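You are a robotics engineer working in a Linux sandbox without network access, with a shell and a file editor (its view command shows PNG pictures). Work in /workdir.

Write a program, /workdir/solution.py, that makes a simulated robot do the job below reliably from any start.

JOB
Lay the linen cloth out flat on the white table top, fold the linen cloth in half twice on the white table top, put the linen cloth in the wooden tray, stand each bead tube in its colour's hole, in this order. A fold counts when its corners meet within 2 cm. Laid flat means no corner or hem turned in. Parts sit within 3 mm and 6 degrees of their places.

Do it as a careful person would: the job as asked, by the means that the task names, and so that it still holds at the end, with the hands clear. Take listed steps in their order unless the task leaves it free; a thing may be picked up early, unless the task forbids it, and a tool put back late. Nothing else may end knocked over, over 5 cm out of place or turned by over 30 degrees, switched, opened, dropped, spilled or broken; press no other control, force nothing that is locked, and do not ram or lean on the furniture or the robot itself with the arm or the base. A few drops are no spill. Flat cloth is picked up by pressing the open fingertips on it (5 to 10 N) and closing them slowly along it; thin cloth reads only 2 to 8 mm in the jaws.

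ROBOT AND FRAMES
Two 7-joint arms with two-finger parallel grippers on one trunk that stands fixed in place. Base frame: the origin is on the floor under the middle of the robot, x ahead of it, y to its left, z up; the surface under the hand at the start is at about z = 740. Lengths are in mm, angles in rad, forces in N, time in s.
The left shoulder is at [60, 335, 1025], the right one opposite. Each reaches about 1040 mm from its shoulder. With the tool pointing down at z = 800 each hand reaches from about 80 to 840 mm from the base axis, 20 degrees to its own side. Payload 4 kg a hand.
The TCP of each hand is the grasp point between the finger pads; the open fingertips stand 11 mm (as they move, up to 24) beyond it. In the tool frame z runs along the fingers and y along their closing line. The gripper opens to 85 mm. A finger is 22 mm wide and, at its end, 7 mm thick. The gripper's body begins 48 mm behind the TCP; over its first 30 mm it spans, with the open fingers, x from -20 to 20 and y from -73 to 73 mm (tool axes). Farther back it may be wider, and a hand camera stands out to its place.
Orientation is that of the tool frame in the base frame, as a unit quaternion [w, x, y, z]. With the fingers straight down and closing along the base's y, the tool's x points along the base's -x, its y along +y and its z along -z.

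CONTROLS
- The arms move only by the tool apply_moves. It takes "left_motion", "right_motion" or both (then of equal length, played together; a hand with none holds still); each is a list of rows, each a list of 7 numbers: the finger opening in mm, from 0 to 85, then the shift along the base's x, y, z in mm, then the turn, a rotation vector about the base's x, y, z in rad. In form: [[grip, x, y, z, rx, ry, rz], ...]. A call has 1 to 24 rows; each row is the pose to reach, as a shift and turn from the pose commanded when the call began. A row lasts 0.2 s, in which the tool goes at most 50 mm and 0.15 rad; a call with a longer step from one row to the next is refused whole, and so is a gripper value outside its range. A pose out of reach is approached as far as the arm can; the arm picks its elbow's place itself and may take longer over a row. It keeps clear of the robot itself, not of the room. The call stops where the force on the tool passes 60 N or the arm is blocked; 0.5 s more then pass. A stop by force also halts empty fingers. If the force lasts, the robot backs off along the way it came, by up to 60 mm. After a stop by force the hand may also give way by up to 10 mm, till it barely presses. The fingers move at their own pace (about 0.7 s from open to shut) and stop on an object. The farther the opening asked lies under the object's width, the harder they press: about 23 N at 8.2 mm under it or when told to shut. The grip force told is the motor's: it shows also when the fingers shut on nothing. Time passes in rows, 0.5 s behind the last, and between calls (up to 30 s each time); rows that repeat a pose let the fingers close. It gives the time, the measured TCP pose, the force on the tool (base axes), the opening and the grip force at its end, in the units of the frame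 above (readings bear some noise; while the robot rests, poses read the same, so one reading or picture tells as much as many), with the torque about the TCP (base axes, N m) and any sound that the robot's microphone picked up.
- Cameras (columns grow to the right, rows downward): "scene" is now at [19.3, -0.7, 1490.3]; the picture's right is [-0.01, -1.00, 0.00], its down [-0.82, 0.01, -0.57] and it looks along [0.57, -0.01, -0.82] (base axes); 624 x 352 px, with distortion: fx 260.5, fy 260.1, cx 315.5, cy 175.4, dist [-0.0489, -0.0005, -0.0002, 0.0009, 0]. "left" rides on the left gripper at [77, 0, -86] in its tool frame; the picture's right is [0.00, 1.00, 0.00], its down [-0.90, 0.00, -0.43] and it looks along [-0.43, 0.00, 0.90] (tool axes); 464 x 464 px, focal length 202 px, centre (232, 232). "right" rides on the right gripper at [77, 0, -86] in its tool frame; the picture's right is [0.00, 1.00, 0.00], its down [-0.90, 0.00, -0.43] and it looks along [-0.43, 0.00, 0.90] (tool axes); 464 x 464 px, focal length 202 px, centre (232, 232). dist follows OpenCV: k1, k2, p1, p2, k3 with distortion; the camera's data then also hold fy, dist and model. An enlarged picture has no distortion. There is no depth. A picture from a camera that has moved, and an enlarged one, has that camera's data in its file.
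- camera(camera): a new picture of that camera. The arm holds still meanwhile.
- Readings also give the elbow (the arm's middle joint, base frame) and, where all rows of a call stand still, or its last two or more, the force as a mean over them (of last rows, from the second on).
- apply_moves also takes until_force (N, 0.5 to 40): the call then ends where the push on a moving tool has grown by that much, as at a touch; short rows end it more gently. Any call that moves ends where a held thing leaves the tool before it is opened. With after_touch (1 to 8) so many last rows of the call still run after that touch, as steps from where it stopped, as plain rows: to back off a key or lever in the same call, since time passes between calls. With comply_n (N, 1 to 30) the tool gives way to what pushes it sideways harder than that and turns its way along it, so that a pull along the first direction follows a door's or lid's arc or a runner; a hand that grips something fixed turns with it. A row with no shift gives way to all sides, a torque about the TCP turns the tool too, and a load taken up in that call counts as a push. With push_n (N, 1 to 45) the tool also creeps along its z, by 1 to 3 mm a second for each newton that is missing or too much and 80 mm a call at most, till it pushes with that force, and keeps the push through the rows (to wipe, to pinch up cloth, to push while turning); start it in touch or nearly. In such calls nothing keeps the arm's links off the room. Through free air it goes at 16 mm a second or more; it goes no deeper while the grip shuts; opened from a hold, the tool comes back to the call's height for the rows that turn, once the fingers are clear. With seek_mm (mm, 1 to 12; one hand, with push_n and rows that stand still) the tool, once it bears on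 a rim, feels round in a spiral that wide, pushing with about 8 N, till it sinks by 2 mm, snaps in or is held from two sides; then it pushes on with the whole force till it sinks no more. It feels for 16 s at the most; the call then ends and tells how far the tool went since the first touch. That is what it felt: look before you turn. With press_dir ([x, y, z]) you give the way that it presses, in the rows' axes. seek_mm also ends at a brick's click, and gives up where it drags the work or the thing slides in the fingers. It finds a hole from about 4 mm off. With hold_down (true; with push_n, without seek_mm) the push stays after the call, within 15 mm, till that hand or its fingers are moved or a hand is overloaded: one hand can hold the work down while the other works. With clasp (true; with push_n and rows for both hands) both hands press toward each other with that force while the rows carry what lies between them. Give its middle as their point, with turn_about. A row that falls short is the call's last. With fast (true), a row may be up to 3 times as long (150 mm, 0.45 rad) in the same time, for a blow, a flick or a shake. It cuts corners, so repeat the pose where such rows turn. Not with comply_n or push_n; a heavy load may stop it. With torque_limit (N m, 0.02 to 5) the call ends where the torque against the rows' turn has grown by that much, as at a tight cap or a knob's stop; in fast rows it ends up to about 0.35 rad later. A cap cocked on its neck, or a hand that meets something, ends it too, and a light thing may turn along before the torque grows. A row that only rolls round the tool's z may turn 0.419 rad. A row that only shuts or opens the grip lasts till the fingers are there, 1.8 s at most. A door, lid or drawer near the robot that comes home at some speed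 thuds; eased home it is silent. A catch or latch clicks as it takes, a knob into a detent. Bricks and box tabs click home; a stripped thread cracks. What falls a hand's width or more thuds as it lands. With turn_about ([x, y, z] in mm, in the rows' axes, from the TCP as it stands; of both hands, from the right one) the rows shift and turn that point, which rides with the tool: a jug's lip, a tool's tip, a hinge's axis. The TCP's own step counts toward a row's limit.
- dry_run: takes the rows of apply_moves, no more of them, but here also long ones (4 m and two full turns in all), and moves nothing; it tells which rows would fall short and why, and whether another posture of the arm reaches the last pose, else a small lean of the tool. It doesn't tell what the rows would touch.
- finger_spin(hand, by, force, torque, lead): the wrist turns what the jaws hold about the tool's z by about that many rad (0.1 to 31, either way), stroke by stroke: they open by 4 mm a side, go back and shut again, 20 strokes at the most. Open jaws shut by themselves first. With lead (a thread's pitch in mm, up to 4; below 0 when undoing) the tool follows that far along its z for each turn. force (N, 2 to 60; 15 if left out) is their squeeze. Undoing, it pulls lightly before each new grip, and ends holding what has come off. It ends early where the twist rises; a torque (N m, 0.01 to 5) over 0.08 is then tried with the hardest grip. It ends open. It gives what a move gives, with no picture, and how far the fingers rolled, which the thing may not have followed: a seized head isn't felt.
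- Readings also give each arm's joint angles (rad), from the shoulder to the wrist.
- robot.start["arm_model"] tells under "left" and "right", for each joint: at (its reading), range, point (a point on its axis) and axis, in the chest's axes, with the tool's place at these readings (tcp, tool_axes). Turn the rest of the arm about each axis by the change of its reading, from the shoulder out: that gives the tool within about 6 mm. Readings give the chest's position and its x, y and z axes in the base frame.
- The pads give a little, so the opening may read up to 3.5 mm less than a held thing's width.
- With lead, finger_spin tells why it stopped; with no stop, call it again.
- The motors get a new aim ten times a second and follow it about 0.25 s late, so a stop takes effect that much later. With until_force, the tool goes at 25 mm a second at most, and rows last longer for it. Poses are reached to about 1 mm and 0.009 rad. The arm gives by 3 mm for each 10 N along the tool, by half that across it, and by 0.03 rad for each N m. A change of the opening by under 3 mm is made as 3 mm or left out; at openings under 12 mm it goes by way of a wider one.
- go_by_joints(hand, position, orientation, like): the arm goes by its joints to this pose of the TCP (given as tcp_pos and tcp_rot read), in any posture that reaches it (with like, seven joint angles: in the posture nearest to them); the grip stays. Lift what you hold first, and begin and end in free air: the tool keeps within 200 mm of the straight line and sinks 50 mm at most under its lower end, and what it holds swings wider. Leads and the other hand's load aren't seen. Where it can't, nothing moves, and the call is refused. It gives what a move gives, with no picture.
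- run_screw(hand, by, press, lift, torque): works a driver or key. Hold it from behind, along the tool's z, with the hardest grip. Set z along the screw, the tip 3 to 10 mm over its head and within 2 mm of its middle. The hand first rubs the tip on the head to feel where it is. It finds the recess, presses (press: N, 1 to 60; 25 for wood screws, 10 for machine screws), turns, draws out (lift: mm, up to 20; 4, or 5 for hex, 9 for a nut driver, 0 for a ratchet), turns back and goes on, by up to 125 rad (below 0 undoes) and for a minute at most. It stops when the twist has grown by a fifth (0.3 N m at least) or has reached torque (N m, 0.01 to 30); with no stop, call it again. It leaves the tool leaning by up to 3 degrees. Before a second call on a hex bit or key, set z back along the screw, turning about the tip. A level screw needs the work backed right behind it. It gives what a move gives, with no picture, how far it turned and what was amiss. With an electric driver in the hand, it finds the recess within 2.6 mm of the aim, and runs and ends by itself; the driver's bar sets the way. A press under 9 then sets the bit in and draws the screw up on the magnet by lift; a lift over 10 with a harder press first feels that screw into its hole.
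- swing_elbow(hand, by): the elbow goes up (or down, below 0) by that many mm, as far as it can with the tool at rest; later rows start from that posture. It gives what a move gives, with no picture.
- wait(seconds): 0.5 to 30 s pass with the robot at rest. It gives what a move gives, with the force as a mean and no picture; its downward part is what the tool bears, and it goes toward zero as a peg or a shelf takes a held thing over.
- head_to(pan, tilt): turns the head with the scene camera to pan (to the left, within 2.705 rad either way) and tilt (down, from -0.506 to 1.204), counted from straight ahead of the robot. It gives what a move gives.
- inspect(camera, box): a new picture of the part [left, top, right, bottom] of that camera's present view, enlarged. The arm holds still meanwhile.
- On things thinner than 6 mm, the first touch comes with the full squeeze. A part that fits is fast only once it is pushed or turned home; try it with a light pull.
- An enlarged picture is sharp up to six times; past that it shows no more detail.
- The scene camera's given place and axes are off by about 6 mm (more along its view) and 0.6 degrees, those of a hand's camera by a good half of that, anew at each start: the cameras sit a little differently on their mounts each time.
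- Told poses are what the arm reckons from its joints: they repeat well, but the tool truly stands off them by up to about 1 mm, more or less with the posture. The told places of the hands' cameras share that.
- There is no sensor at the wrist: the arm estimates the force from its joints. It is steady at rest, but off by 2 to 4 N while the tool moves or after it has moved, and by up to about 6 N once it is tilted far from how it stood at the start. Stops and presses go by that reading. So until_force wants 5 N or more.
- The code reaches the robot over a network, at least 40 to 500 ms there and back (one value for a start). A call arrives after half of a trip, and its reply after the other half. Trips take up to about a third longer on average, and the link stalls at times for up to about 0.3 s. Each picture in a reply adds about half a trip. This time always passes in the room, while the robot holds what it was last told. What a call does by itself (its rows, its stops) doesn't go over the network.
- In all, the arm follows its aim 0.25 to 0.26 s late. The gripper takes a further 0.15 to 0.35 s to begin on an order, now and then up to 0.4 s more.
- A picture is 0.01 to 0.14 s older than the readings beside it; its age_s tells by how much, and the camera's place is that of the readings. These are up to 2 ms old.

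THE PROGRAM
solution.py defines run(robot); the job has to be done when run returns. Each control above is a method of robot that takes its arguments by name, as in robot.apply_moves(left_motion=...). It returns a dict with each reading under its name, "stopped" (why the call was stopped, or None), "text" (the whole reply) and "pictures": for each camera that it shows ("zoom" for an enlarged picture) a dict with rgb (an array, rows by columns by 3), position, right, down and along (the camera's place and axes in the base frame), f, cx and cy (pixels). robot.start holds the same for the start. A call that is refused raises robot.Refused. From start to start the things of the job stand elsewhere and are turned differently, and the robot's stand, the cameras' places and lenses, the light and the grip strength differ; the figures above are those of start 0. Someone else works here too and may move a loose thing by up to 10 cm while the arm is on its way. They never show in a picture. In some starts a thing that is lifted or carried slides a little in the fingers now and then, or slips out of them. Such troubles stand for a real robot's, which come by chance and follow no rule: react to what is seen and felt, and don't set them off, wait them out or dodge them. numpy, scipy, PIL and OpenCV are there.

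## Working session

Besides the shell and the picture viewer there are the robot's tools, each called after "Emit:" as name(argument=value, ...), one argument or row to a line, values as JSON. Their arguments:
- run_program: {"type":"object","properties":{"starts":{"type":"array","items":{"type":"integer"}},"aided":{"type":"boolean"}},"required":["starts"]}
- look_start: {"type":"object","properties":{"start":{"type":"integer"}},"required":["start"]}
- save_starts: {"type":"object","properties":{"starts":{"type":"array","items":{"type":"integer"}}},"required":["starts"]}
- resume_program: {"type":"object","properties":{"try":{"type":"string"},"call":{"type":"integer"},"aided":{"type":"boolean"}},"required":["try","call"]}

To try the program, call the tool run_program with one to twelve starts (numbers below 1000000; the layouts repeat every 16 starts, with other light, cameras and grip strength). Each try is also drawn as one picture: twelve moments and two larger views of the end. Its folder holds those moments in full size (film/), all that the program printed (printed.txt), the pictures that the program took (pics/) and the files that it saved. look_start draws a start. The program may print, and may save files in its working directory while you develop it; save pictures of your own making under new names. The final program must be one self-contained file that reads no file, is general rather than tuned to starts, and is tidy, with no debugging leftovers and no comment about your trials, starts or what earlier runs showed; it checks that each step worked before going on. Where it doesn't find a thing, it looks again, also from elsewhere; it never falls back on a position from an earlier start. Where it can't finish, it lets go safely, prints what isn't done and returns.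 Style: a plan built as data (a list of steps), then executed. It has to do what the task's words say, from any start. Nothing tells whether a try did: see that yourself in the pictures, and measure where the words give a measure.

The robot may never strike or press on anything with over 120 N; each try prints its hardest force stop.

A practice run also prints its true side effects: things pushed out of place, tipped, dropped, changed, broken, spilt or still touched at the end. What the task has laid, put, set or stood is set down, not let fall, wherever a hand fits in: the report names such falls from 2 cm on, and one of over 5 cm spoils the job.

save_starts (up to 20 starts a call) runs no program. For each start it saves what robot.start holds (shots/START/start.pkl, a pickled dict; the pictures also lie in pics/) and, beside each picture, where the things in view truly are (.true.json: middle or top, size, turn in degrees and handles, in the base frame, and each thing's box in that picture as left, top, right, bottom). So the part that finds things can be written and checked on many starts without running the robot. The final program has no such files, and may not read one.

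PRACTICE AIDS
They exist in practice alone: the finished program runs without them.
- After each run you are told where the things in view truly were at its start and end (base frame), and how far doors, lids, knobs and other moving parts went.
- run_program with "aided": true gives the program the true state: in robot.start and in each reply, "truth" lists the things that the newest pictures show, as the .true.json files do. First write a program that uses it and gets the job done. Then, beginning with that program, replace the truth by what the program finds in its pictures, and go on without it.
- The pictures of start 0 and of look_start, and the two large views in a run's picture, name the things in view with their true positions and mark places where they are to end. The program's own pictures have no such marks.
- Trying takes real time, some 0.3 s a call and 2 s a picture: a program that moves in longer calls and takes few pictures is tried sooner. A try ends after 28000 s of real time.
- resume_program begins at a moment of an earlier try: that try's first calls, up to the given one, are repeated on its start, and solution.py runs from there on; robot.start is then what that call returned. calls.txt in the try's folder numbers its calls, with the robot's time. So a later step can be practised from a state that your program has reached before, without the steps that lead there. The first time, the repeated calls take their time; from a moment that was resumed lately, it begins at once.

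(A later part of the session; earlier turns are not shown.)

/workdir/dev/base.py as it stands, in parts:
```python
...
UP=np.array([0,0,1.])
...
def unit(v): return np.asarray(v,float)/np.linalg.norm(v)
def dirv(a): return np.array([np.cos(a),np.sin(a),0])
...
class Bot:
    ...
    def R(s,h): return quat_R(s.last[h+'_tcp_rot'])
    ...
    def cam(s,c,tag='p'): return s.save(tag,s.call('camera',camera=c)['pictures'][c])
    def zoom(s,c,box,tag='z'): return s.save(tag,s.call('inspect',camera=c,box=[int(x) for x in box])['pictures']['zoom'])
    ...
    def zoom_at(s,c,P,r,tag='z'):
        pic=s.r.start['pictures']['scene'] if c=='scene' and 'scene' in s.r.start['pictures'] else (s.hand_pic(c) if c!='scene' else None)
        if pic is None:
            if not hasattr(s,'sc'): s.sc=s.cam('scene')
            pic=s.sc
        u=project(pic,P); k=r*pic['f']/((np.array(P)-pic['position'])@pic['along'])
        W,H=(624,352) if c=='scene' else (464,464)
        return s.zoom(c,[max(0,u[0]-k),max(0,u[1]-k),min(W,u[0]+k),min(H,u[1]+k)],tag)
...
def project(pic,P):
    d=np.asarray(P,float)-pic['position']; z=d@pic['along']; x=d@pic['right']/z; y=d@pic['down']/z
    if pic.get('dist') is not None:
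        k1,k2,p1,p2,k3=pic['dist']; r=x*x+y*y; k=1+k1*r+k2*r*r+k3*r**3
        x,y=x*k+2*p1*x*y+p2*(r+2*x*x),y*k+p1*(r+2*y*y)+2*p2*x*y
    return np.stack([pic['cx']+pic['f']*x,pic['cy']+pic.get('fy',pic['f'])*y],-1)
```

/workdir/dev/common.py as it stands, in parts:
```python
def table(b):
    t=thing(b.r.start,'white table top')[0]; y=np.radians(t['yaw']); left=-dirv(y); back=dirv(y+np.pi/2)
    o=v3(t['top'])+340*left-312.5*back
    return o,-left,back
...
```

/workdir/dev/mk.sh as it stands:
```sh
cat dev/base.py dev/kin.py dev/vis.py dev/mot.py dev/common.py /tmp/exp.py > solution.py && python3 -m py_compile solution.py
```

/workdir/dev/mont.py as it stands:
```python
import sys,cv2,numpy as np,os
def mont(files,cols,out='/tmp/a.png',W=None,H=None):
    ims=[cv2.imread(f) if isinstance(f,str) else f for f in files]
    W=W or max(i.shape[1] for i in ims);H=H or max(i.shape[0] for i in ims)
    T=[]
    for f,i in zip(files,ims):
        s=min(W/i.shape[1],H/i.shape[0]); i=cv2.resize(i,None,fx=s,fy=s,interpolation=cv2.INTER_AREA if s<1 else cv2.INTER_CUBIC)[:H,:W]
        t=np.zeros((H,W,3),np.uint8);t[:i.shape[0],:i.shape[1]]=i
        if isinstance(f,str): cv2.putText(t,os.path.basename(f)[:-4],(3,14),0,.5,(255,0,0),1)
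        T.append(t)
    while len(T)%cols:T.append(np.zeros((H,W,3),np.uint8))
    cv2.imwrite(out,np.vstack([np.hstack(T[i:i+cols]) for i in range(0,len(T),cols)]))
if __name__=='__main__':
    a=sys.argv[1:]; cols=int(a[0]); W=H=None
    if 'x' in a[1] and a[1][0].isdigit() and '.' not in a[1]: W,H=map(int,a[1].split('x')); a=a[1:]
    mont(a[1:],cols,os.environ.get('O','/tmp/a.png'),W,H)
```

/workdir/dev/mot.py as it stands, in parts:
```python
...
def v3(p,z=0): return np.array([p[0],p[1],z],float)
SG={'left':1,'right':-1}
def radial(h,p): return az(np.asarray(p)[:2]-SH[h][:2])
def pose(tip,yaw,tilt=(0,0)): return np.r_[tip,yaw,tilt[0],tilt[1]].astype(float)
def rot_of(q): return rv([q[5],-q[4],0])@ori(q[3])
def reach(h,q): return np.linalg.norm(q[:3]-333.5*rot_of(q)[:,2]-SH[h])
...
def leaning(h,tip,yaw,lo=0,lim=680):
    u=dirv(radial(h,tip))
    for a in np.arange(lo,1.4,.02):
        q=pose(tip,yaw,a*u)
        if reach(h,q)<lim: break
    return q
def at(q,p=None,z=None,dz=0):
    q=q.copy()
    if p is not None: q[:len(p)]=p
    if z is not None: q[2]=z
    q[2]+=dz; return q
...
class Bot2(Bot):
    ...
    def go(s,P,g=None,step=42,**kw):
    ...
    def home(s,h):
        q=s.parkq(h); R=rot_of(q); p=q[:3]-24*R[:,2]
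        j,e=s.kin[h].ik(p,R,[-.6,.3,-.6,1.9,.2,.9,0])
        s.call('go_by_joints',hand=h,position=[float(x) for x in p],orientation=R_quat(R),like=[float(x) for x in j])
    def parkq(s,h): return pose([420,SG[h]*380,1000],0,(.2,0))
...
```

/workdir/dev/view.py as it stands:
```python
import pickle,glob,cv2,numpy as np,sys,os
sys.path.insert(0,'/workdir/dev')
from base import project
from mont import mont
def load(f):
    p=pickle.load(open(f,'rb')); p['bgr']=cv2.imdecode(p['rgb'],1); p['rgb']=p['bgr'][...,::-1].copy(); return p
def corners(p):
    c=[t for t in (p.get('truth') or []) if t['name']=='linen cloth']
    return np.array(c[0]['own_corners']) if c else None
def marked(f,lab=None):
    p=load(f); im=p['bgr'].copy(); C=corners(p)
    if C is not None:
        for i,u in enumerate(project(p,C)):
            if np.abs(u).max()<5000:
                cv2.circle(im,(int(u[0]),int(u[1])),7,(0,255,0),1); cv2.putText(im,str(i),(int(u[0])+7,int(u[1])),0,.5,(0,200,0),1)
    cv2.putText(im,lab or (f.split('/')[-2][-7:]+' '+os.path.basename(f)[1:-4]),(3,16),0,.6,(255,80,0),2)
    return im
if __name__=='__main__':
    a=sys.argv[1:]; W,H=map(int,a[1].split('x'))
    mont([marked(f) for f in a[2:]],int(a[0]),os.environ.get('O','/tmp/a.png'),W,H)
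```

Emit:
run_program(
  starts=[7,23,55,71,87,103,119,151,167],
  aided=true,
)

```text
start 7: the program ran to its end; ended at 187 s after 74 calls; force stops 0; side effects: none; picture: runs/015_start7/film.png
truly, at the start (base frame, mm): linen cloth middle [562.0, 198.0, 757.0], its own corners [[555.0, 320.0, 741.0], [534.0, 204.0, 743.0], [505.0, 167.0, 741.0], [665.0, 238.0, 741.0]], 31% lying open; white table top top [672.0, 23.0, 740.0], turned -90.0 degrees; wooden tray top [522.0, -59.0, 745.0], turned -122.0 degrees; wooden tray middle [543.0, -72.0, 754.0], turned -122.0 degrees; bead tube middle [769.0, -193.0, 768.0], turned 133.0 degrees; bead tube middle [413.0, -243.0, 768.0], turned -49.0 degrees; bead tube middle [583.0, -264.0, 768.0], turned 102.0 degrees; bead tube middle [692.0, -252.0, 768.0], turned 149.0 degrees; cone holder middle [513.0, 468.0, 774.0], turned -90.0 degrees; tension disc middle [577.0, 468.0, 762.0], turned -90.0 degrees; violet cord cone middle [693.0, 468.0, 813.0], turned -90.0 degrees; tension weight middle [629.0, 468.0, 759.0], turned -90.0 degrees
truly, at the end (base frame, mm): linen cloth middle [437.0, 200.0, 746.0], its own corners [[325.0, 192.0, 691.0], [418.0, 310.0, 741.0], [427.0, 253.0, 753.0], [406.0, 200.0, 744.0]], 32% lying open; white table top top [672.0, 23.0, 740.0], turned -90.0 degrees; wooden tray top [522.0, -59.0, 745.0], turned -122.0 degrees; wooden tray middle [543.0, -72.0, 754.0], turned -122.0 degrees; bead tube middle [769.0, -193.0, 768.0], turned 133.0 degrees; bead tube middle [413.0, -243.0, 768.0], turned -49.0 degrees; bead tube middle [583.0, -264.0, 768.0], turned 102.0 degrees; bead tube middle [692.0, -252.0, 768.0], turned 149.0 degrees; tension disc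 middle [577.0, 468.0, 762.0], turned -90.0 degrees

start 23: the program ran to its end; ended at 184 s after 74 calls; force stops 0; side effects: none; picture: runs/015_start23/film.png
truly, at the start (base frame, mm): linen cloth middle [562.0, 198.0, 757.0], its own corners [[555.0, 320.0, 741.0], [534.0, 204.0, 743.0], [505.0, 167.0, 741.0], [665.0, 238.0, 741.0]], 31% lying open; white table top top [672.0, 23.0, 740.0], turned -90.0 degrees; wooden tray top [522.0, -59.0, 745.0], turned -122.0 degrees; wooden tray middle [543.0, -72.0, 754.0], turned -122.0 degrees; bead tube middle [769.0, -193.0, 768.0], turned 133.0 degrees; bead tube middle [413.0, -243.0, 768.0], turned -49.0 degrees; bead tube middle [583.0, -264.0, 768.0], turned 102.0 degrees; bead tube middle [692.0, -252.0, 768.0], turned 149.0 degrees
truly, at the end (base frame, mm): linen cloth middle [419.0, 204.0, 749.0], its own corners [[354.0, 217.0, 741.0], [368.0, 313.0, 741.0], [426.0, 257.0, 754.0], [377.0, 227.0, 745.0]], 27% lying open; white table top top [672.0, 23.0, 740.0], turned -90.0 degrees; wooden tray top [522.0, -59.0, 745.0], turned -122.0 degrees; wooden tray middle [543.0, -72.0, 754.0], turned -122.0 degrees; bead tube middle [769.0, -193.0, 768.0], turned 133.0 degrees; bead tube middle [413.0, -243.0, 768.0], turned -49.0 degrees; bead tube middle [583.0, -264.0, 768.0], turned 102.0 degrees; bead tube middle [692.0, -252.0, 768.0], turned 149.0 degrees; tension disc middle [577.0, 468.0, 762.0], turned -90.0 degrees

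start 55: the program ran to its end; ended at 161 s after 74 calls; force stops 0; side effects: none; picture: runs/015_start55/film.png
truly, at the start (base frame, mm): linen cloth middle [562.0, 198.0, 757.0], its own corners [[555.0, 320.0, 741.0], [534.0, 204.0, 743.0], [505.0, 167.0, 741.0], [665.0, 238.0, 741.0]], 31% lying open; white table top top [672.0, 23.0, 740.0], turned -90.0 degrees; wooden tray top [522.0, -59.0, 745.0], turned -122.0 degrees; wooden tray middle [543.0, -72.0, 754.0], turned -122.0 degrees; bead tube middle [769.0, -193.0, 768.0], turned 133.0 degrees; bead tube middle [413.0, -243.0, 768.0], turned -49.0 degrees; bead tube middle [583.0, -264.0, 768.0], turned 102.0 degrees; bead tube middle [692.0, -252.0, 768.0], turned 149.0 degrees; cone holder middle [513.0, 468.0, 774.0], turned -90.0 degrees; tension disc middle [577.0, 468.0, 762.0], turned -90.0 degrees; violet cord cone middle [693.0, 468.0, 813.0], turned -90.0 degrees; tension weight middle [629.0, 468.0, 759.0], turned -90.0 degrees; spooler parts board middle [605.0, 508.0, 757.0], turned -90.0 degrees
truly, at the end (base frame, mm): linen cloth middle [413.0, 209.0, 748.0], its own corners [[352.0, 213.0, 701.0], [385.0, 302.0, 741.0], [404.0, 258.0, 745.0], [383.0, 264.0, 749.0]], 28% lying open; white table top top [672.0, 23.0, 740.0], turned -90.0 degrees; wooden tray top [522.0, -59.0, 745.0], turned -122.0 degrees; wooden tray middle [543.0, -72.0, 754.0], turned -122.0 degrees; bead tube middle [769.0, -193.0, 768.0], turned 133.0 degrees; bead tube middle [413.0, -243.0, 768.0], turned -49.0 degrees; bead tube middle [583.0, -264.0, 768.0], turned 102.0 degrees; bead tube middle [692.0, -252.0, 768.0], turned 149.0 degrees; cone holder middle [513.0, 468.0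, 774.0], turned -90.0 degrees; tension disc middle [577.0, 468.0, 762.0], turned -90.0 degrees

start 71: the program ran to its end; ended at 178 s after 74 calls; force stops 0; side effects: none; picture: runs/015_start71/film.png
truly, at the start (base frame, mm): linen cloth middle [562.0, 198.0, 757.0], its own corners [[555.0, 320.0, 741.0], [534.0, 204.0, 743.0], [505.0, 167.0, 741.0], [665.0, 238.0, 741.0]], 31% lying open; white table top top [672.0, 23.0, 740.0], turned -90.0 degrees; wooden tray top [522.0, -59.0, 745.0], turned -122.0 degrees; wooden tray middle [543.0, -72.0, 754.0], turned -122.0 degrees; bead tube middle [769.0, -193.0, 768.0], turned 133.0 degrees; bead tube middle [413.0, -243.0, 768.0], turned -49.0 degrees; bead tube middle [583.0, -264.0, 768.0], turned 102.0 degrees; bead tube middle [692.0, -252.0, 768.0], turned 149.0 degrees
truly, at the end (base frame, mm): linen cloth middle [440.0, 217.0, 750.0], its own corners [[356.0, 278.0, 741.0], [370.0, 275.0, 741.0], [405.0, 277.0, 742.0], [423.0, 279.0, 743.0]], 24% lying open; white table top top [672.0, 23.0, 740.0], turned -90.0 degrees; wooden tray top [522.0, -59.0, 745.0], turned -122.0 degrees; wooden tray middle [543.0, -72.0, 754.0], turned -122.0 degrees; bead tube middle [769.0, -193.0, 768.0], turned 133.0 degrees; bead tube middle [413.0, -243.0, 768.0], turned -49.0 degrees; bead tube middle [583.0, -264.0, 768.0], turned 102.0 degrees; bead tube middle [692.0, -252.0, 768.0], turned 149.0 degrees; cone holder middle [513.0, 468.0, 774.0], turned -90.0 degrees; tension disc middle [577.0, 468.0, 762.0], turned -90.0 degrees

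start 87: the program ran to its end; ended at 192 s after 74 calls; force stops 0; side effects: none; picture: runs/015_start87/film.png
truly, at the start (base frame, mm): linen cloth middle [562.0, 198.0, 757.0], its own corners [[555.0, 320.0, 741.0], [534.0, 204.0, 743.0], [505.0, 167.0, 741.0], [665.0, 238.0, 741.0]], 31% lying open; white table top top [672.0, 23.0, 740.0], turned -90.0 degrees; wooden tray top [522.0, -59.0, 745.0], turned -122.0 degrees; wooden tray middle [543.0, -72.0, 754.0], turned -122.0 degrees; bead tube middle [769.0, -193.0, 768.0], turned 133.0 degrees; bead tube middle [413.0, -243.0, 768.0], turned -49.0 degrees; bead tube middle [583.0, -264.0, 768.0], turned 102.0 degrees; bead tube middle [692.0, -252.0, 768.0], turned 149.0 degrees; cone holder middle [513.0, 468.0, 774.0], turned -90.0 degrees; tension disc middle [577.0, 468.0, 762.0], turned -90.0 degrees; violet cord cone middle [693.0, 468.0, 813.0], turned -90.0 degrees; tension weight middle [629.0, 468.0, 759.0], turned -90.0 degrees; spooler parts board middle [605.0, 508.0, 757.0], turned -90.0 degrees; tension disc middle [511.0, 548.0, 762.0], turned -90.0 degrees
truly, at the end (base frame, mm): linen cloth middle [451.0, 201.0, 748.0], its own corners [[365.0, 263.0, 741.0], [386.0, 263.0, 741.0], [406.0, 262.0, 743.0], [432.0, 262.0, 743.0]], 25% lying open; white table top top [672.0, 23.0, 740.0], turned -90.0 degrees; wooden tray top [522.0, -59.0, 745.0], turned -122.0 degrees; wooden tray middle [543.0, -72.0, 754.0], turned -122.0 degrees; bead tube middle [769.0, -193.0, 768.0], turned 133.0 degrees; bead tube middle [413.0, -243.0, 768.0], turned -49.0 degrees; bead tube middle [583.0, -264.0, 768.0], turned 102.0 degrees; bead tube middle [692.0, -252.0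, 768.0], turned 149.0 degrees; cone holder middle [513.0, 468.0, 774.0], turned -90.0 degrees; tension disc middle [577.0, 468.0, 762.0], turned -90.0 degrees

start 103: the program ran to its end; ended at 167 s after 74 calls; force stops 0; side effects: none; picture: runs/015_start103/film.png
truly, at the start (base frame, mm): linen cloth middle [562.0, 198.0, 757.0], its own corners [[555.0, 320.0, 741.0], [534.0, 204.0, 743.0], [505.0, 167.0, 741.0], [665.0, 238.0, 741.0]], 31% lying open; white table top top [672.0, 23.0, 740.0], turned -90.0 degrees; wooden tray top [522.0, -59.0, 745.0], turned -122.0 degrees; wooden tray middle [543.0, -72.0, 754.0], turned -122.0 degrees; bead tube middle [769.0, -193.0, 768.0], turned 133.0 degrees; bead tube middle [413.0, -243.0, 768.0], turned -49.0 degrees; bead tube middle [583.0, -264.0, 768.0], turned 102.0 degrees; bead tube middle [692.0, -252.0, 768.0], turned 149.0 degrees; cone holder middle [513.0, 468.0, 774.0], turned -90.0 degrees
truly, at the end (base frame, mm): linen cloth middle [448.0, 199.0, 747.0], its own corners [[323.0, 163.0, 711.0], [430.0, 326.0, 741.0], [449.0, 247.0, 749.0], [409.0, 134.0, 742.0]], 35% lying open; white table top top [672.0, 23.0, 740.0], turned -90.0 degrees; wooden tray top [522.0, -59.0, 745.0], turned -122.0 degrees; wooden tray middle [543.0, -72.0, 754.0], turned -122.0 degrees; bead tube middle [769.0, -193.0, 768.0], turned 133.0 degrees; bead tube middle [413.0, -243.0, 768.0], turned -49.0 degrees; bead tube middle [583.0, -264.0, 768.0], turned 102.0 degrees; bead tube middle [692.0, -252.0, 768.0], turned 149.0 degrees; cone holder middle [513.0, 468.0, 774.0], turned -90.0 degrees

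start 119: the program ran to its end; ended at 178 s after 74 calls; force stops 0; side effects: none; picture: runs/015_start119/film.png
truly, at the start (base frame, mm): linen cloth middle [562.0, 198.0, 757.0], its own corners [[555.0, 320.0, 741.0], [534.0, 204.0, 743.0], [505.0, 167.0, 741.0], [665.0, 238.0, 741.0]], 31% lying open; white table top top [672.0, 23.0, 740.0], turned -90.0 degrees; wooden tray top [522.0, -59.0, 745.0], turned -122.0 degrees; wooden tray middle [543.0, -72.0, 754.0], turned -122.0 degrees; bead tube middle [769.0, -193.0, 768.0], turned 133.0 degrees; bead tube middle [413.0, -243.0, 768.0], turned -49.0 degrees; bead tube middle [583.0, -264.0, 768.0], turned 102.0 degrees; bead tube middle [692.0, -252.0, 768.0], turned 149.0 degrees
truly, at the end (base frame, mm): linen cloth middle [435.0, 243.0, 750.0], its own corners [[350.0, 297.0, 743.0], [378.0, 313.0, 741.0], [405.0, 303.0, 743.0], [433.0, 312.0, 744.0]], 24% lying open; white table top top [672.0, 23.0, 740.0], turned -90.0 degrees; wooden tray top [522.0, -59.0, 745.0], turned -122.0 degrees; wooden tray middle [543.0, -72.0, 754.0], turned -122.0 degrees; bead tube middle [769.0, -193.0, 768.0], turned 133.0 degrees; bead tube middle [413.0, -243.0, 768.0], turned -49.0 degrees; bead tube middle [583.0, -264.0, 768.0], turned 102.0 degrees; bead tube middle [692.0, -252.0, 768.0], turned 149.0 degrees; cone holder middle [513.0, 468.0, 774.0], turned -90.0 degrees; tension disc middle [577.0, 468.0, 762.0], turned -90.0 degrees

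start 151: the program ran to its end; ended at 165 s after 74 calls; force stops 0; side effects: none; picture: runs/015_start151/film.png
truly, at the start (base frame, mm): linen cloth middle [562.0, 198.0, 757.0], its own corners [[555.0, 319.0, 741.0], [534.0, 204.0, 743.0], [505.0, 166.0, 741.0], [665.0, 237.0, 741.0]], 31% lying open; white table top top [673.0, 23.0, 740.0], turned -90.0 degrees; wooden tray top [522.0, -59.0, 745.0], turned -122.0 degrees; wooden tray middle [543.0, -72.0, 754.0], turned -122.0 degrees; bead tube middle [769.0, -193.0, 768.0], turned 133.0 degrees; bead tube middle [412.0, -244.0, 768.0], turned -49.0 degrees; bead tube middle [582.0, -265.0, 768.0], turned 102.0 degrees; bead tube middle [692.0, -253.0, 768.0], turned 149.0 degrees; cone holder middle [513.0, 468.0, 774.0], turned -90.0 degrees
truly, at the end (base frame, mm): linen cloth middle [458.0, 214.0, 748.0], its own corners [[366.0, 261.0, 741.0], [406.0, 290.0, 741.0], [417.0, 277.0, 742.0], [423.0, 276.0, 747.0]], 27% lying open; white table top top [673.0, 23.0, 740.0], turned -90.0 degrees; wooden tray top [522.0, -59.0, 745.0], turned -122.0 degrees; wooden tray middle [543.0, -72.0, 754.0], turned -122.0 degrees; bead tube middle [769.0, -193.0, 768.0], turned 133.0 degrees; bead tube middle [412.0, -244.0, 768.0], turned -49.0 degrees; bead tube middle [582.0, -265.0, 768.0], turned 102.0 degrees; bead tube middle [692.0, -253.0, 768.0], turned 149.0 degrees; cone holder middle [513.0, 468.0, 774.0], turned -90.0 degrees; tension disc middle [577.0, 468.0, 762.0], turned -90.0 degrees

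start 167: the program ran to its end; ended at 160 s after 74 calls; force stops 0; side effects: none; picture: runs/015_start167/film.png
truly, at the start (base frame, mm): linen cloth middle [562.0, 198.0, 757.0], its own corners [[555.0, 320.0, 741.0], [534.0, 204.0, 743.0], [505.0, 167.0, 741.0], [665.0, 238.0, 741.0]], 31% lying open; white table top top [672.0, 23.0, 740.0], turned -90.0 degrees; wooden tray top [522.0, -59.0, 745.0], turned -122.0 degrees; wooden tray middle [543.0, -72.0, 754.0], turned -122.0 degrees; bead tube middle [769.0, -193.0, 768.0], turned 133.0 degrees; bead tube middle [413.0, -243.0, 768.0], turned -49.0 degrees; bead tube middle [583.0, -264.0, 768.0], turned 102.0 degrees; bead tube middle [692.0, -252.0, 768.0], turned 149.0 degrees; cone holder middle [513.0, 468.0, 774.0], turned -90.0 degrees; tension disc middle [577.0, 468.0, 762.0], turned -90.0 degrees; violet cord cone middle [693.0, 468.0, 813.0], turned -90.0 degrees; tension weight middle [629.0, 468.0, 759.0], turned -90.0 degrees; spooler parts board middle [605.0, 508.0, 757.0], turned -90.0 degrees; tension disc middle [511.0, 548.0, 762.0], turned -90.0 degrees; guide mast middle [695.0, 548.0, 835.0], turned -90.0 degrees; guide arm middle [604.0, 548.0, 765.0], turned -90.0 degrees
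truly, at the end (base frame, mm): linen cloth middle [453.0, 207.0, 747.0], its own corners [[366.0, 263.0, 746.0], [388.0, 269.0, 741.0], [418.0, 266.0, 744.0], [417.0, 261.0, 743.0]], 26% lying open; white table top top [672.0, 23.0, 740.0], turned -90.0 degrees; wooden tray top [522.0, -59.0, 745.0], turned -122.0 degrees; wooden tray middle [543.0, -72.0, 754.0], turned -122.0 degrees; bead tube middle [769.0, -193.0, 768.0], turned 133.0 degrees; bead tube middle [413.0, -243.0, 768.0], turned -49.0 degrees; bead tube middle [583.0, -264.0, 768.0], turned 102.0 degrees; bead tube middle [692.0, -252.0, 768.0], turned 149.0 degrees; cone holder middle [513.0, 468.0, 774.0], turned -90.0 degrees; tension disc middle [577.0, 468.0, 762.0], turned -90.0 degrees
```

```bash
cd /workdir; S="7 23 55 71 87 103 119 151 167"; for s in $S; do echo == $s $(head -1 runs/015_start$s/log.txt); grep -E "^(tent |fold1|tent2|dragged|down)" runs/015_start$s/log.txt | cut -c1-150 | sed 's/area [0-9]*//' | sed -E 's/^fold1 t[0-9]+ \[\[.*\]\]/fold1/; s/\.0//g' | tr '\n' ' '; echo; done; python3 dev/view.py 9 210x210 $(for t in tent2 hang2 half down fold2; do for s in $S; do ls runs/015_start$s/d*_$t.pkl; done; done)
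```

```text
== 7 50.0 12.0 60.0
tent [4.8, 1.9] [2.4, 1.9] [ 89. -84. -89.  86.] fold1 0.48 764  d [11, 5, 277, 272, 282, 267] tent2 8.4 7.2 [[-55, -24, -8], [-59, -46, -44]] dragged [[327, 185, 657], [367, 310, 741], [533, 270, 804], [373, 207, 745]] down [[325, 192, 692], [418, 310, 741], [434, 250, 748], [406, 201, 744]] 
== 23 50.0 12.0 60.0
tent [4.3, 2.4] [2.4, 2.4] [ 89. -85. -83.  89.] fold1 0.47 760  d [12, 6, 276, 271, 282, 265] tent2 7.2 6.5 [[-54, -21, -6], [-49, -35, -44]] dragged [[350, 203, 741], [363, 305, 741], [532, 267, 799], [381, 222, 744]] down [[375, 208, 741], [384, 307, 741], [443, 256, 757], [400, 223, 744]] 
== 55 50.0 4.0 35.0
tent [6.8, 2.9] [2.3, 2.9] [ 89. -90. -86.  88.] fold1 0.47 764  d [14, 10, 276, 274, 286, 264] tent2 10.4 10 [[-33, -0, -17], [-35, -30, -44]] dragged [[355, 227, 706], [366, 298, 741], [526, 246, 798], [372, 266, 742]] down [[349, 216, 708], [392, 302, 741], [419, 256, 743], [395, 264, 754]] 
== 71 64.0 4.0 35.0
tent [3.1, 2.3] [2.7, 2.3] [ 86. -87. -82.  87.] fold1 0.49 757  d [9, 10, 271, 274, 281, 264] tent2 6.3 2.7 [[-35, -19, -12], [-37, -9, -10]] dragged [[365, 282, 741], [378, 276, 741], [516, 251, 804], [527, 253, 806]] down [[358, 277, 742], [372, 273, 741], [415, 277, 746], [426, 278, 746]] 
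== 87 50.0 12.0 35.0
tent [3.6, 2.5] [3.1, 2.5] [ 88. -85. -90.  88.] fold1 0.47 760  d [13, 8, 274, 269, 282, 261] tent2 3.1 3.1 [[-36, -11, -2], [-35, -4, -15]] dragged [[345, 267, 737], [364, 266, 741], [524, 251, 815], [530, 248, 802]] down [[366, 264, 741], [387, 264, 741], [428, 266, 755], [437, 263, 743]] 
== 103 64.0 12.0 60.0
tent [6.1, 2.4] [2.4, 2.4] [ 89. -86. -84.  84.] fold1 0.48 763  d [10, 11, 275, 273, 282, 266] tent2 8.8 8.5 [[-62, -8, -32], [-51, -20, -44]] dragged [[323, 169, 681], [396, 327, 741], [543, 268, 777], [388, 133, 749]] down [[323, 163, 711], [431, 325, 741], [454, 245, 750], [409, 134, 745]] 
== 119 50.0 12.0 35.0
tent [5.8, 2.5] [2.5, 2.5] [ 88. -82. -90.  87.] fold1 0.47 766  d [17, 17, 277, 274, 290, 261] tent2 4 2.9 [[-32, -15, 5], [-38, -17, -14]] dragged [[360, 297, 743], [387, 308, 741], [523, 249, 818], [520, 254, 799]] down [[350, 297, 743], [378, 313, 741], [415, 304, 756], [430, 312, 741]] 
== 151 64.0 4.0 60.0
tent [2.8, 2.4] [2.8, 2.4] [ 87. -82. -89.  86.] fold1 0.46 756  d [9, 6, 275, 271, 279, 267] tent2 4.4 2.4 [[-59, -26, -12], [-58, -22, -8]] dragged [[340, 262, 734], [380, 291, 741], [508, 272, 804], [508, 267, 804]] down [[367, 261, 741], [407, 290, 741], [426, 274, 745], [430, 273, 750]] 
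== 167 50.0 12.0 60.0
tent [5.1, 2.9] [2.5, 2.9] [ 86. -87. -83.  87.] fold1 0.48 768  d [19, 25, 271, 274, 292, 253] tent2 6.5 3.2 [[-45, -19, -11], [-47, -31, -19]] dragged [[341, 266, 744], [363, 271, 741], [509, 257, 814], [497, 251, 803]] down [[368, 262, 746], [390, 268, 741], [427, 255, 764], [421, 257, 751]] 
```

View /tmp/a.png

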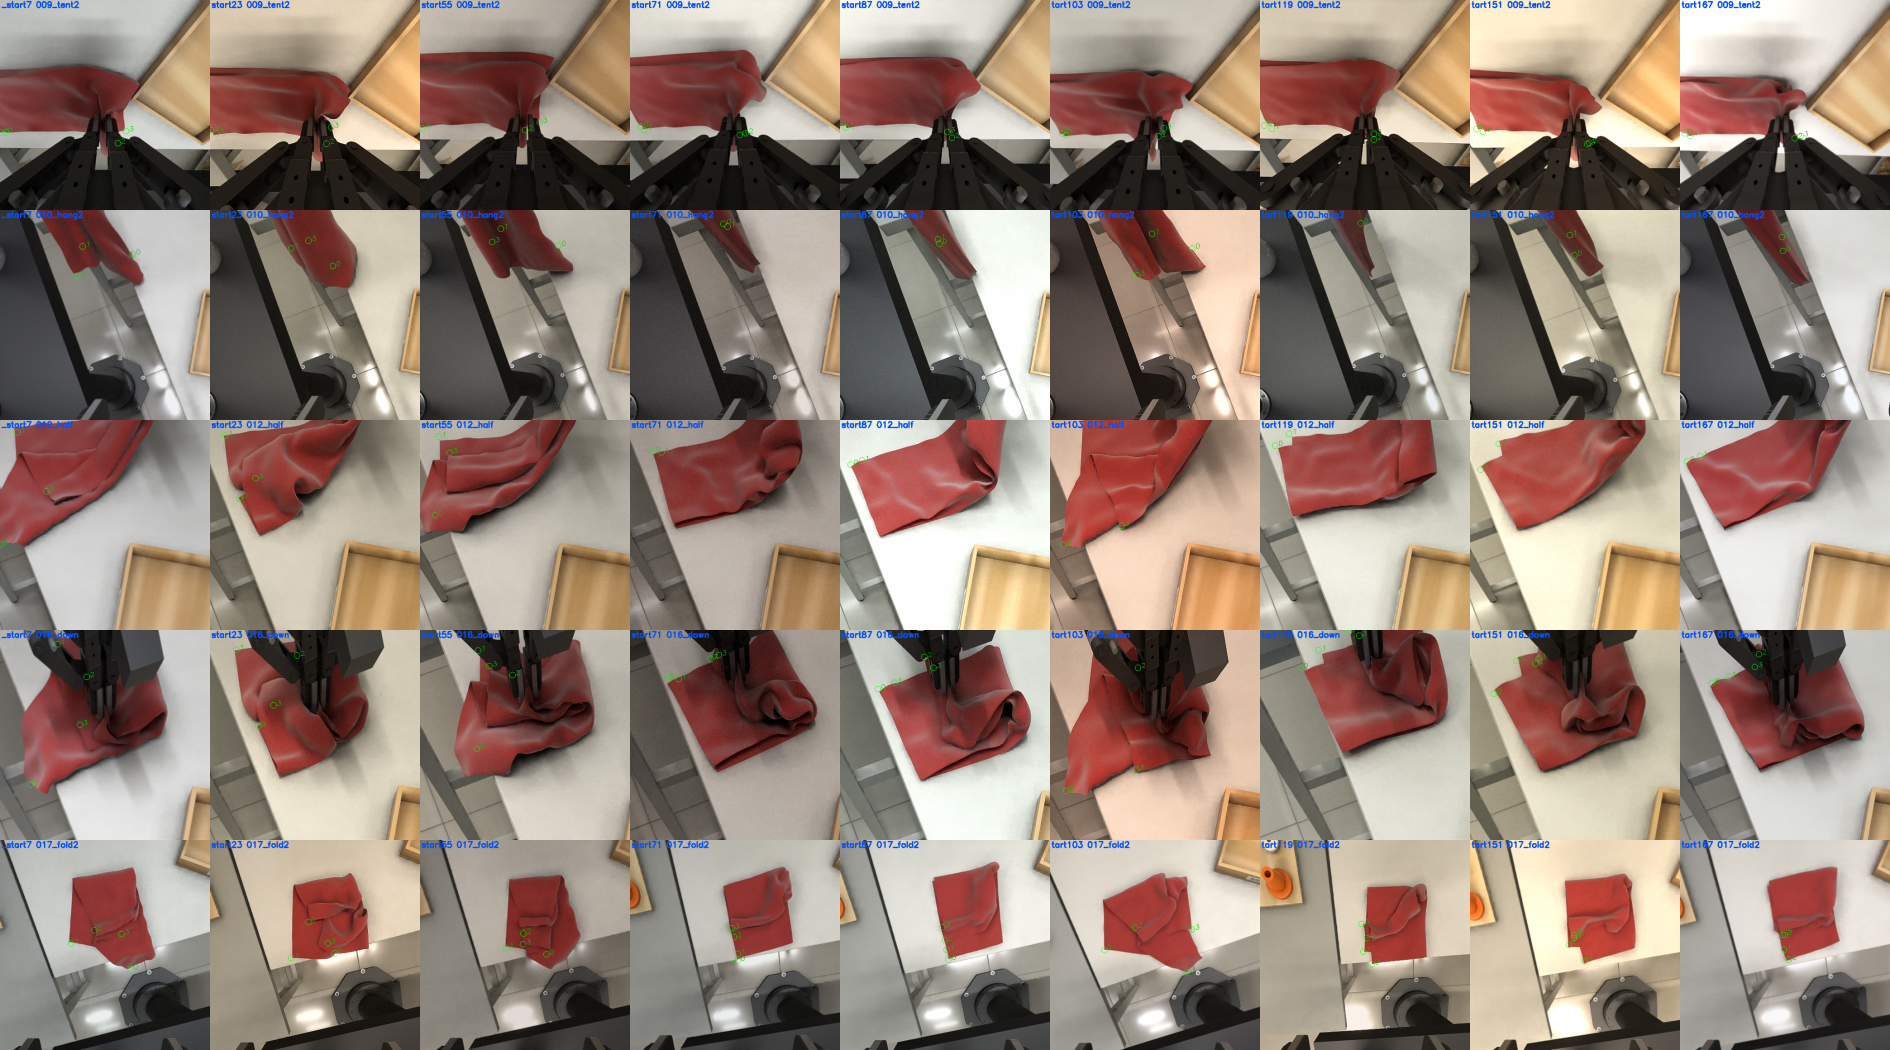

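```bash
cd /workdir && for r in 008_start7 009_start7 010_start7; do echo "#### $r"; awk '/^def run/,0' runs/$r/solution.py | cut -c1-260; ls runs/$r | grep pkl | tr '\n' ' '; done
```

```text
#### 008_start7
def run(robot):
    b=Bot2(robot); rng=np.random.default_rng(int(robot.start['pictures']['scene']['rgb'].astype(int).sum()))
    o,rt,bk=table(b); b.truth=robot.start['truth']
    way=rng.choice([1,-1]); rel=rng.choice(['press','air','low']); print('way',way,rel)
    b.home('left'); b.home('right')
    C=b.corners(); off={}
    off['left']=grab(b,'left',C[0,:2],unit(C[:,:2].mean(0)-C[0,:2]))
    q=b.q('left'); b.go({'left':[at(q,q[:2]+[-25,35],z=770)]},step=15)
    b.cam('left'); C=b.corners()
    off['right']=grab(b,'right',C[3,:2],unit(C[:,:2].mean(0)-C[3,:2]))
    trail=-way*bk
    def pair(s,z,span,lim=690):
        P={}
        for h,sg in(('left',-1),('right',1)):
            p=o+150*rt+s*bk+sg*span/2*rt; p[2]=z
            P[h]=leaning(h,p,near_yaw(h,p,az(trail-sg*rt)+(np.pi if way>0 else 0)),lim=lim)
        return P
    def seq(L): return {h:[p[h] for p in L] for h in SG}
    s0=10 if way>0 else 370
    b.go({h:[leaning(h,at(b.q(h),z=950)[:3],b.q(h)[3])] for h in SG},step=30); b.st('up')
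    b.go(seq([pair(s0,1020,190)]),step=30); b.st('hang')
    b.go(seq([pair(s0,1020,330)]),step=8,until_force=6); span=np.linalg.norm(b.tip('left')-b.tip('right')); b.st('taut %d'%span)
    span-=6
    b.go(seq([pair(s0,1020,span)])); b.call('wait',seconds=1); b.zoom_at('scene',o+150*rt+s0*bk+[0,0,880],250,'hang')
    L=[pair(s0,985,span),pair(s0+way*110,910,span),pair(s0+way*220,810,span),pair(s0+way*290,765,span),pair(s0+way*335,{'press':745,'air':765,'low':750}[rel],span)]
    b.go(seq(L),step=20); b.st('laid'); b.cam('left','laidL');b.cam('right','laidR')
    if rel=='press':
        for h in SG: b.call('apply_moves',**{h+'_motion':[[float(x),0,0,0,0,0,0] for x in [0,0,14,24,34,44,44]]},push_n=5,press_dir=[0,0,-1]); b.grip[h]=44
    else: b.go({h:[b.q(h)]*4 for h in SG},g=44)
    b.go({h:[at(b.q(h),dz=30),leaning(h,at(b.q(h),dz=110)[:3],b.q(h)[3])] for h in SG},step=25); b.cam('left','rel'); b.st('rel')
    b.go({'right':[pose([430,-200,980],0.2,(.2,0))]})
    c=b.survey(b.corners().mean(0)); b.st('end'); print(area(c)); show(vertices(c))
d001_close.pkl d002_p.pkl d003_close.pkl d004_hang.pkl d005_laidL.pkl d006_laidR.pkl d007_rel.pkl d008_top.pkl #### 009_start7
def run(robot):
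    b=Bot2(robot); rng=np.random.default_rng(int(robot.start['pictures']['scene']['rgb'].astype(int).sum()))
    lrel=rng.choice(['press','low']); stroke=rng.choice([0,1]); kind=rng.choice(['V3a','V3b','V3a','V1']); rel=rng.choice(['lift','sweep']); zr=rng.choice([752,762])
    print(lrel,stroke,kind,rel,zr)
    lay7(b,lrel); look(b,'flat'); o,rt,bk=table(b)
    if stroke:
        for i in(0,3):
            C=b.corners(); u=unit((C[i]-C.mean(0))[:2]); p=C[i,:2]-30*u; q=pinch_pose('left',p,az(u)+np.pi/2)
            b.go({'left':[at(q,z=800),at(q,z=746)]},g=0)
            b.call('apply_moves',left_motion=[[0,float(u[0]*k),float(u[1]*k),0,0,0,0] for k in(0,0,0,5,10,15,20)],push_n=4,press_dir=[0,0,-1]); rise(b,['left'],50)
        look(b,'flat2')
    else: b.cam('left','flat2')
    C=b.corners(); C[:,2]=740
    if b.cloth()['lies_open']<.85: return
    u=unit(C[0]+C[3]-C[1]-C[2]); w=unit(C[2]-C[1]); Q0={};Q1={}
    a,g={'V3a':(18,30),'V3b':(24,40),'V1':(17,40)}[kind]
    for h,i,j,sg in(('left',1,0,1),('right',2,3,-1)):
        p=C[i]+a*u+sg*17*w
        if kind=='V1':
            Q0[h]=pose(p,near_yaw(h,p,az(u+sg*w))); e=C[j]-a*u+sg*17*w; Q1[h]=pose(e,Q0[h][3]-sg*np.pi/2)
        else:
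            Q0[h]=pose(p,near_yaw(h,p,az(-sg*w))) if h=='left' else pose(p,near_yaw(h,p,az(w)))
            if h=='right': Q0[h][3]=near_yaw(h,p,az(w)) if abs(wrap(az(w)-radial(h,p)))<2.2 else near_yaw(h,p,az(-w))
            Q1[h]=at(Q0[h],C[j]-(a+g/2)*u+sg*17*w)
    if kind=='V1':
        for h,sg in(('left',1),('right',-1)): Q1[h][3]=Q0[h][3]-sg*np.pi/2
    b.go({h:[at(Q0[h],z=880)] for h in SG},g=g)
    for h in SG: nip(b,h,Q0[h],g)
    b.st('nip')
    carry(b,Q0,Q1,rel,zr); c=look(b,'fold1')
    r=cv2.minAreaRect(c.astype(np.float32)); B=cv2.boxPoints(r); B=B[np.argsort(B@w[:2])]
    m0,m1=v3(B[2:].mean(0),740),v3(B[:2].mean(0),740); u=unit(m1-m0); h='left'
    if kind=='V1': a,g=20,34
    p=m0+a*u; q=pose(p,near_yaw(h,p,az(u)-np.pi/2)); b.go({h:[at(q,z=860)]},g=g); nip(b,h,q,g,10,748); b.st('nip2')
    carry(b,{h:q},{h:at(q,m1-(a+g/2)*u)},rel,zr+3); c=look(b,'fold2')
    r=cv2.minAreaRect(c.astype(np.float32)); p=v3(r[0],740); ya=np.radians(r[2]); ya-=np.pi/2*np.round((ya-radial(h,p))/(np.pi/2))
    q=pose(p,ya); b.go({h:[at(q,z=860)]},g=44); nip(b,h,q,44,10,752); rise(b,[h],30)
    b.go({h:[at(q,z=850)]},step=20); b.st('lift'); b.zoom_at('scene',b.tip('left'),160,'lift')
    T=[t for t in b.truth if t['name']=='wooden tray' and 'top' in t][0]; ty=np.radians(T['yaw']); ty-=np.pi/2*np.round((ty-ya)/(np.pi/2))
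    q=leaning(h,v3(T['top'],850),ty,lim=710); b.go({h:[q,at(q,z=756)]},step=20)
    b.call('apply_moves',left_motion=[[float(x),0,0,0,0,0,0] for x in [0,0,14,24,34,44,44]],push_n=5,press_dir=[0,0,-1]); b.grip[h]=44.; rise(b,[h],50)
    look(b,'tray',v3(T['top'],740))
d001_close.pkl d002_p.pkl d003_close.pkl d004_flat.pkl d005_flat2.pkl d006_over.pkl d007_fold1.pkl d008_over.pkl d009_fold2.pkl d010_lift.pkl d011_tray.pkl #### 010_start7
def run(robot):
    b=Bot2(robot); rng=np.random.default_rng(int(robot.start['pictures']['scene']['rgb'].astype(int).sum())+1)
    g=float(rng.choice([34,44,60])); ins=rng.choice([14,24]); tilt=rng.choice([0,.45]); g2=float(rng.choice([44,60,80])); a3=rng.choice([8,22])
    print(g,ins,tilt,g2,a3)
    lay7(b,'low'); b.go({'right':[pose([430,-200,980],0.2,(.2,0))]}); b.cam('left'); strokes(b,(0,3)); look(b,'flat'); o,rt,bk=table(b)
    C=b.corners(); C[:,2]=740
    if b.cloth()['lies_open']<.85: return
    ml,mr=(C[0]+C[1])/2,(C[2]+C[3])/2; w=unit(mr-ml); u=np.array([w[1],-w[0],0])
    Q={'left':pose(ml+ins*w,az(-w)),'right':pose(mr-ins*w,az(-w))}
    Q['left'][3]=az(-w); Q['right'][3]=az(w)
    b.go({h:[at(Q[h],z=880)] for h in SG},g=g); nip2(b,Q,g); tr(b,'nip',C.mean(0)); print(np.round(b.corners()-C)[:,0])
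    drape(b,Q,u,50,140,137,752+tilt*8,tilt) if 0 else drape(b,Q,u,-50,140,137,752+tilt*8,tilt)
    c=look(b,'fold1'); C=b.corners(); C[:,2]=740
    r=cv2.minAreaRect(c.astype(np.float32)); print(np.round(r[1])); ml,mr=(C[0]+C[1])/2,(C[2]+C[3])/2; w=unit(mr-ml); u=np.array([w[1],-w[0],0]); h='left'
    p=(ml+mr)/2+60*u; Q={h:pose(p,az(-u))}; b.go({h:[at(Q[h],z=860)]},g=g2); nip2(b,Q,g2,10,748); tr(b,'nip',p)
    drape(b,Q,w,-90,90,137,755+tilt*8,tilt); c=look(b,'fold2')
    r=cv2.minAreaRect(c.astype(np.float32)); print(np.round(r[1])); cen=v3(r[0],740); p=cen+w*(((c-cen[:2])@w[:2]).max()-a3)
    Q={h:pose(p,az(-u))}; b.go({h:[at(Q[h],z=860)]},g=44); nip2(b,Q,44,10,756); tr(b,'nip',p)
    T=[t for t in b.truth if t['name']=='wooden tray' and 'top' in t][0]; ty=np.radians(T['yaw']); ty-=np.pi/2*np.round((ty-az(w))/(np.pi/2)); v=dirv(ty)
    rise(b,[h],30); b.go({h:[at(Q[h],Q[h][:2]-30*w[:2],z=930)]},step=25)
    Q={h:pose(v3(T['top'],930),ty+np.pi/2)}; b.go(seq([shift(Q,-100*v,930)]),step=25)
    rise_=rise; globals()['rise']=lambda *a:None
    mid=b.tip(h); tr(b,'hang',mid-[0,0,70])
    L=[shift(Q,s*v,z) for s,z in((-80,885),(-20,835),(35,785),(62,762))]; b.go(seq(L),step=18); tr(b,'down',b.tip(h))
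    b.go({h:[L[-1][h]]*3},g=24); b.go(seq([shift(L[-1],0*v,830)]),step=15)
    look(b,'tray',v3(T['top'],740))
d001_close.pkl d002_p.pkl d003_close.pkl d004_p.pkl d005_flat.pkl d006_nip.pkl d007_hang.pkl d008_down.pkl d009_fold1.pkl d010_nip.pkl d011_hang.pkl d012_down.pkl d013_fold2.pkl d014_nip.pkl d015_hang.pkl d016_down.pkl d017_tray.pkl 
```

```bash
cd /workdir && awk '/^def carry/,/^def run/' runs/009_start7/solution.py | cut -c1-250; S="7 23 39 55 71 87 103 119"; for s in $S; do echo == $s $(head -1 runs/009_start$s/log.txt) $(grep -E "^(nip |fold1)" runs/009_start$s/log.txt | cut -c1-160|sed -E 's/f\[[^]]*\]//g; s/^(nip.*g[0-9.]+) \[\[.*/\1/'); done; python3 dev/view.py 4 400x400 $(for s in $S; do ls runs/009_start$s/d*_fold1.pkl; done)
```

```text
def carry(b,Q0,Q1,rel,zr):
    L=[]
    for t,z in((.04,785),(.25,820),(.5,830),(.75,815),(.9,785),(1,zr)):
        P={}
        for h in Q0:
            q=Q0[h]+(Q1[h]-Q0[h])*t; P[h]=leaning(h,at(q,z=z)[:3],q[3],lim=710)
        L.append(P)
    rise(b,list(Q0),25); b.go(seq(L),step=22); b.st('over'); b.zoom_at('scene',b.tip('left'),160,'over')
    b.go({h:[L[-1][h]]*3 for h in Q0},g=50)
    if rel=='sweep':
        b.go({h:[at(L[-1][h],L[-1][h][:2]+55*unit((Q1[h]-Q0[h])[:2]),dz=8)] for h in Q0},step=14)
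    rise(b,list(Q0),50)
def run(robot):
== 7 low 1 V3a lift 762 nip t121/297 L[449, 333, 741] g2.9 R[446, 99, 741] g2.9 fold1 t140 [[683, 366, 741], [690, 347, 764], [701, 88, 751], [688, 94, 742]] 0.54 764.0 area 39855 d [31, 17, 272, 260, 279, 254]
== 23 press 0 V1 lift 752 nip t97/263 L[447, 334, 741] g0.0 R[430, 102, 742] g1.9 fold1 t117 [[677, 353, 742], [430, 245, 741], [638, 71, 741], [664, 86, 741]] 0.62 770.0 area 48293 d [270, 30, 267, 271, 285, 283]
== 39 low 0 V3b lift 752 nip t90/250 L[449, 332, 741] g2.5 R[444, 96, 741] g2.9 fold1 t106 [[683, 353, 742], [624, 349, 744], [621, 82, 744], [678, 85, 741]] 0.46 766.0 area 34354 d [59, 57, 268, 267, 278, 269]
== 55 low 1 V3a lift 762 nip t97/223 L[443, 312, 741] g3.6 R[463, 78, 741] g0.8 fold1 t112 [[682, 359, 742], [627, 348, 743], [615, 84, 753], [677, 93, 741]] 0.45 762.0 area 33900 d [56, 64, 266, 264, 283, 260]
== 71 low 1 V1 sweep 752 nip t109/274 L[460, 328, 741] g0.0 R[454, 99, 741] g2.7 fold1 t132 [[685, 360, 742], [468, 210, 742], [704, 76, 741], [698, 83, 741]] 0.57 768.0 area 42355 d [264, 9, 277, 271, 285, 263]
== 87 low 1 V3a lift 762 nip t116/274 L[451, 315, 742] g3.6 R[449, 84, 742] g2.0 fold1 t134 [[680, 358, 741], [660, 339, 745], [660, 79, 745], [698, 89, 741]] 0.43 763.0 area 32198 d [28, 39, 270, 260, 280, 253]
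== 103 low 0 V3a sweep 752 nip t94/245 L[438, 323, 741] g3.7 R[443, 86, 741] g2.4 fold1 t112 [[682, 352, 745], [658, 341, 768], [687, 91, 748], [681, 86, 741]] 0.48 768.0 area 36512 d [35, 10, 266, 252, 261, 257]
== 119 press 1 V3b sweep 762 nip t110/268 L[452, 316, 741] g2.5 R[450, 84, 741] g2.5 fold1 t128 [[689, 341, 745], [643, 340, 744], [650, 65, 744], [682, 70, 741]] 0.44 761.0 area 32423 d [46, 33, 271, 275, 279, 273]
```

View /tmp/a.png

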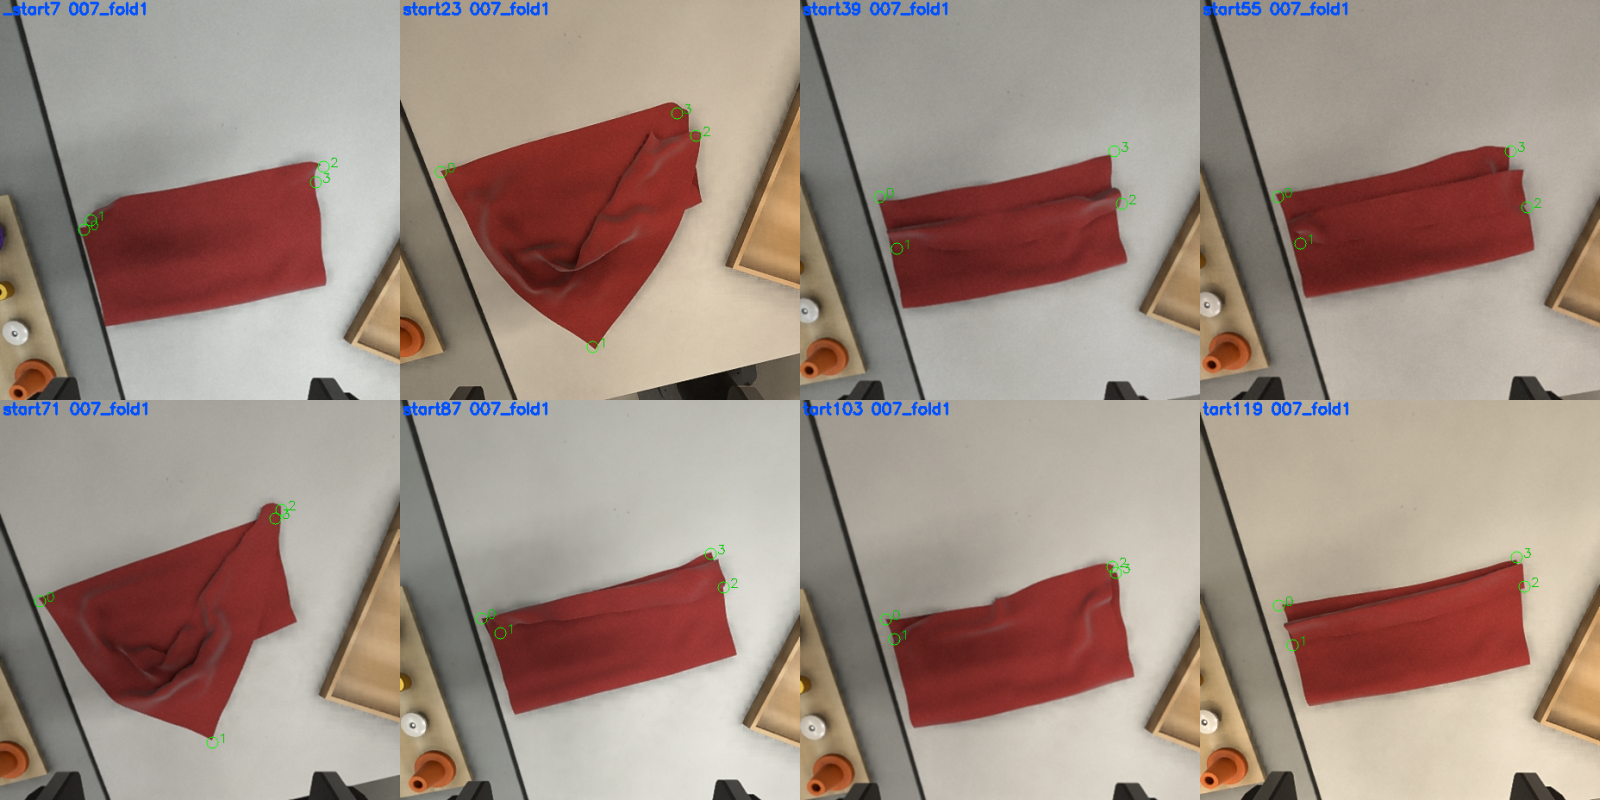

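```bash
cd /workdir && cat > /tmp/exp.py <<'E'
def run(robot):
    b=Bot2(robot); b.truth=robot.start['truth']; T0=robot.start['truth']
    b.parkq=lambda h:pose([330,SG[h]*470,1000],0,(.1,0))
    b.home('left'); b.home('right'); b.cam('scene','scene')
    o,rt,bk=table(b); cen=o+340*rt+312*bk; pic=robot.start['pictures']['scene']
    u=project(pic,np.array([o,o+680*rt,o+625*bk,o+680*rt+625*bk])); b.zoom('scene',[max(0,u[:,0].min()-25),max(0,u[:,1].min()-25),min(624,u[:,0].max()+25),min(352,u[:,1].max()+25)],'table')
    c=v3(np.array([t for t in T0 if t['name']=='linen cloth'][0]['centre']),740); h='left'; r=radial(h,c)
    for a in np.arange(0.15,1,.03):
        q=pose(UP,r,a*dirv(r)); R=rot_of(q); q[:3]=c-240*R[:,2]-50*R[:,0]
        if reach(h,q)<690: break
    b.go({h:[q]}); b.cam(h,'wide'); b.zoom_at(h,c,150,'heap'); b.go({h:[b.parkq(h)]})
    T=[t for t in T0 if t['name']=='wooden tray']; top=v3([t for t in T if 'top' in t][0]['top'],768); mid=v3([t for t in T if 'centre' in t][0]['centre'],768); c=top+unit(mid-top)*114; h='right'; r=radial(h,c)
    for k,dy in enumerate((0,-1.3,1.3)):
        q=leaning(h,v3(c-30*dirv(r+dy),880),r+dy,lim=700); b.go({h:[q]}); b.cam(h,'holes'); b.zoom_at(h,c,100,'holesz')
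    t=[t for t in T0 if t['name']=='bead tube'][0]; c=v3(t['centre'],796); r=radial(h,c)
    q=leaning(h,v3(c-10*dirv(r),860),r,lim=700); b.go({h:[at(q,z=900),q]}); b.zoom_at(h,c-[0,0,15],50,'tube')
E
sh dev/mk.sh
```

```text
(no output)
```

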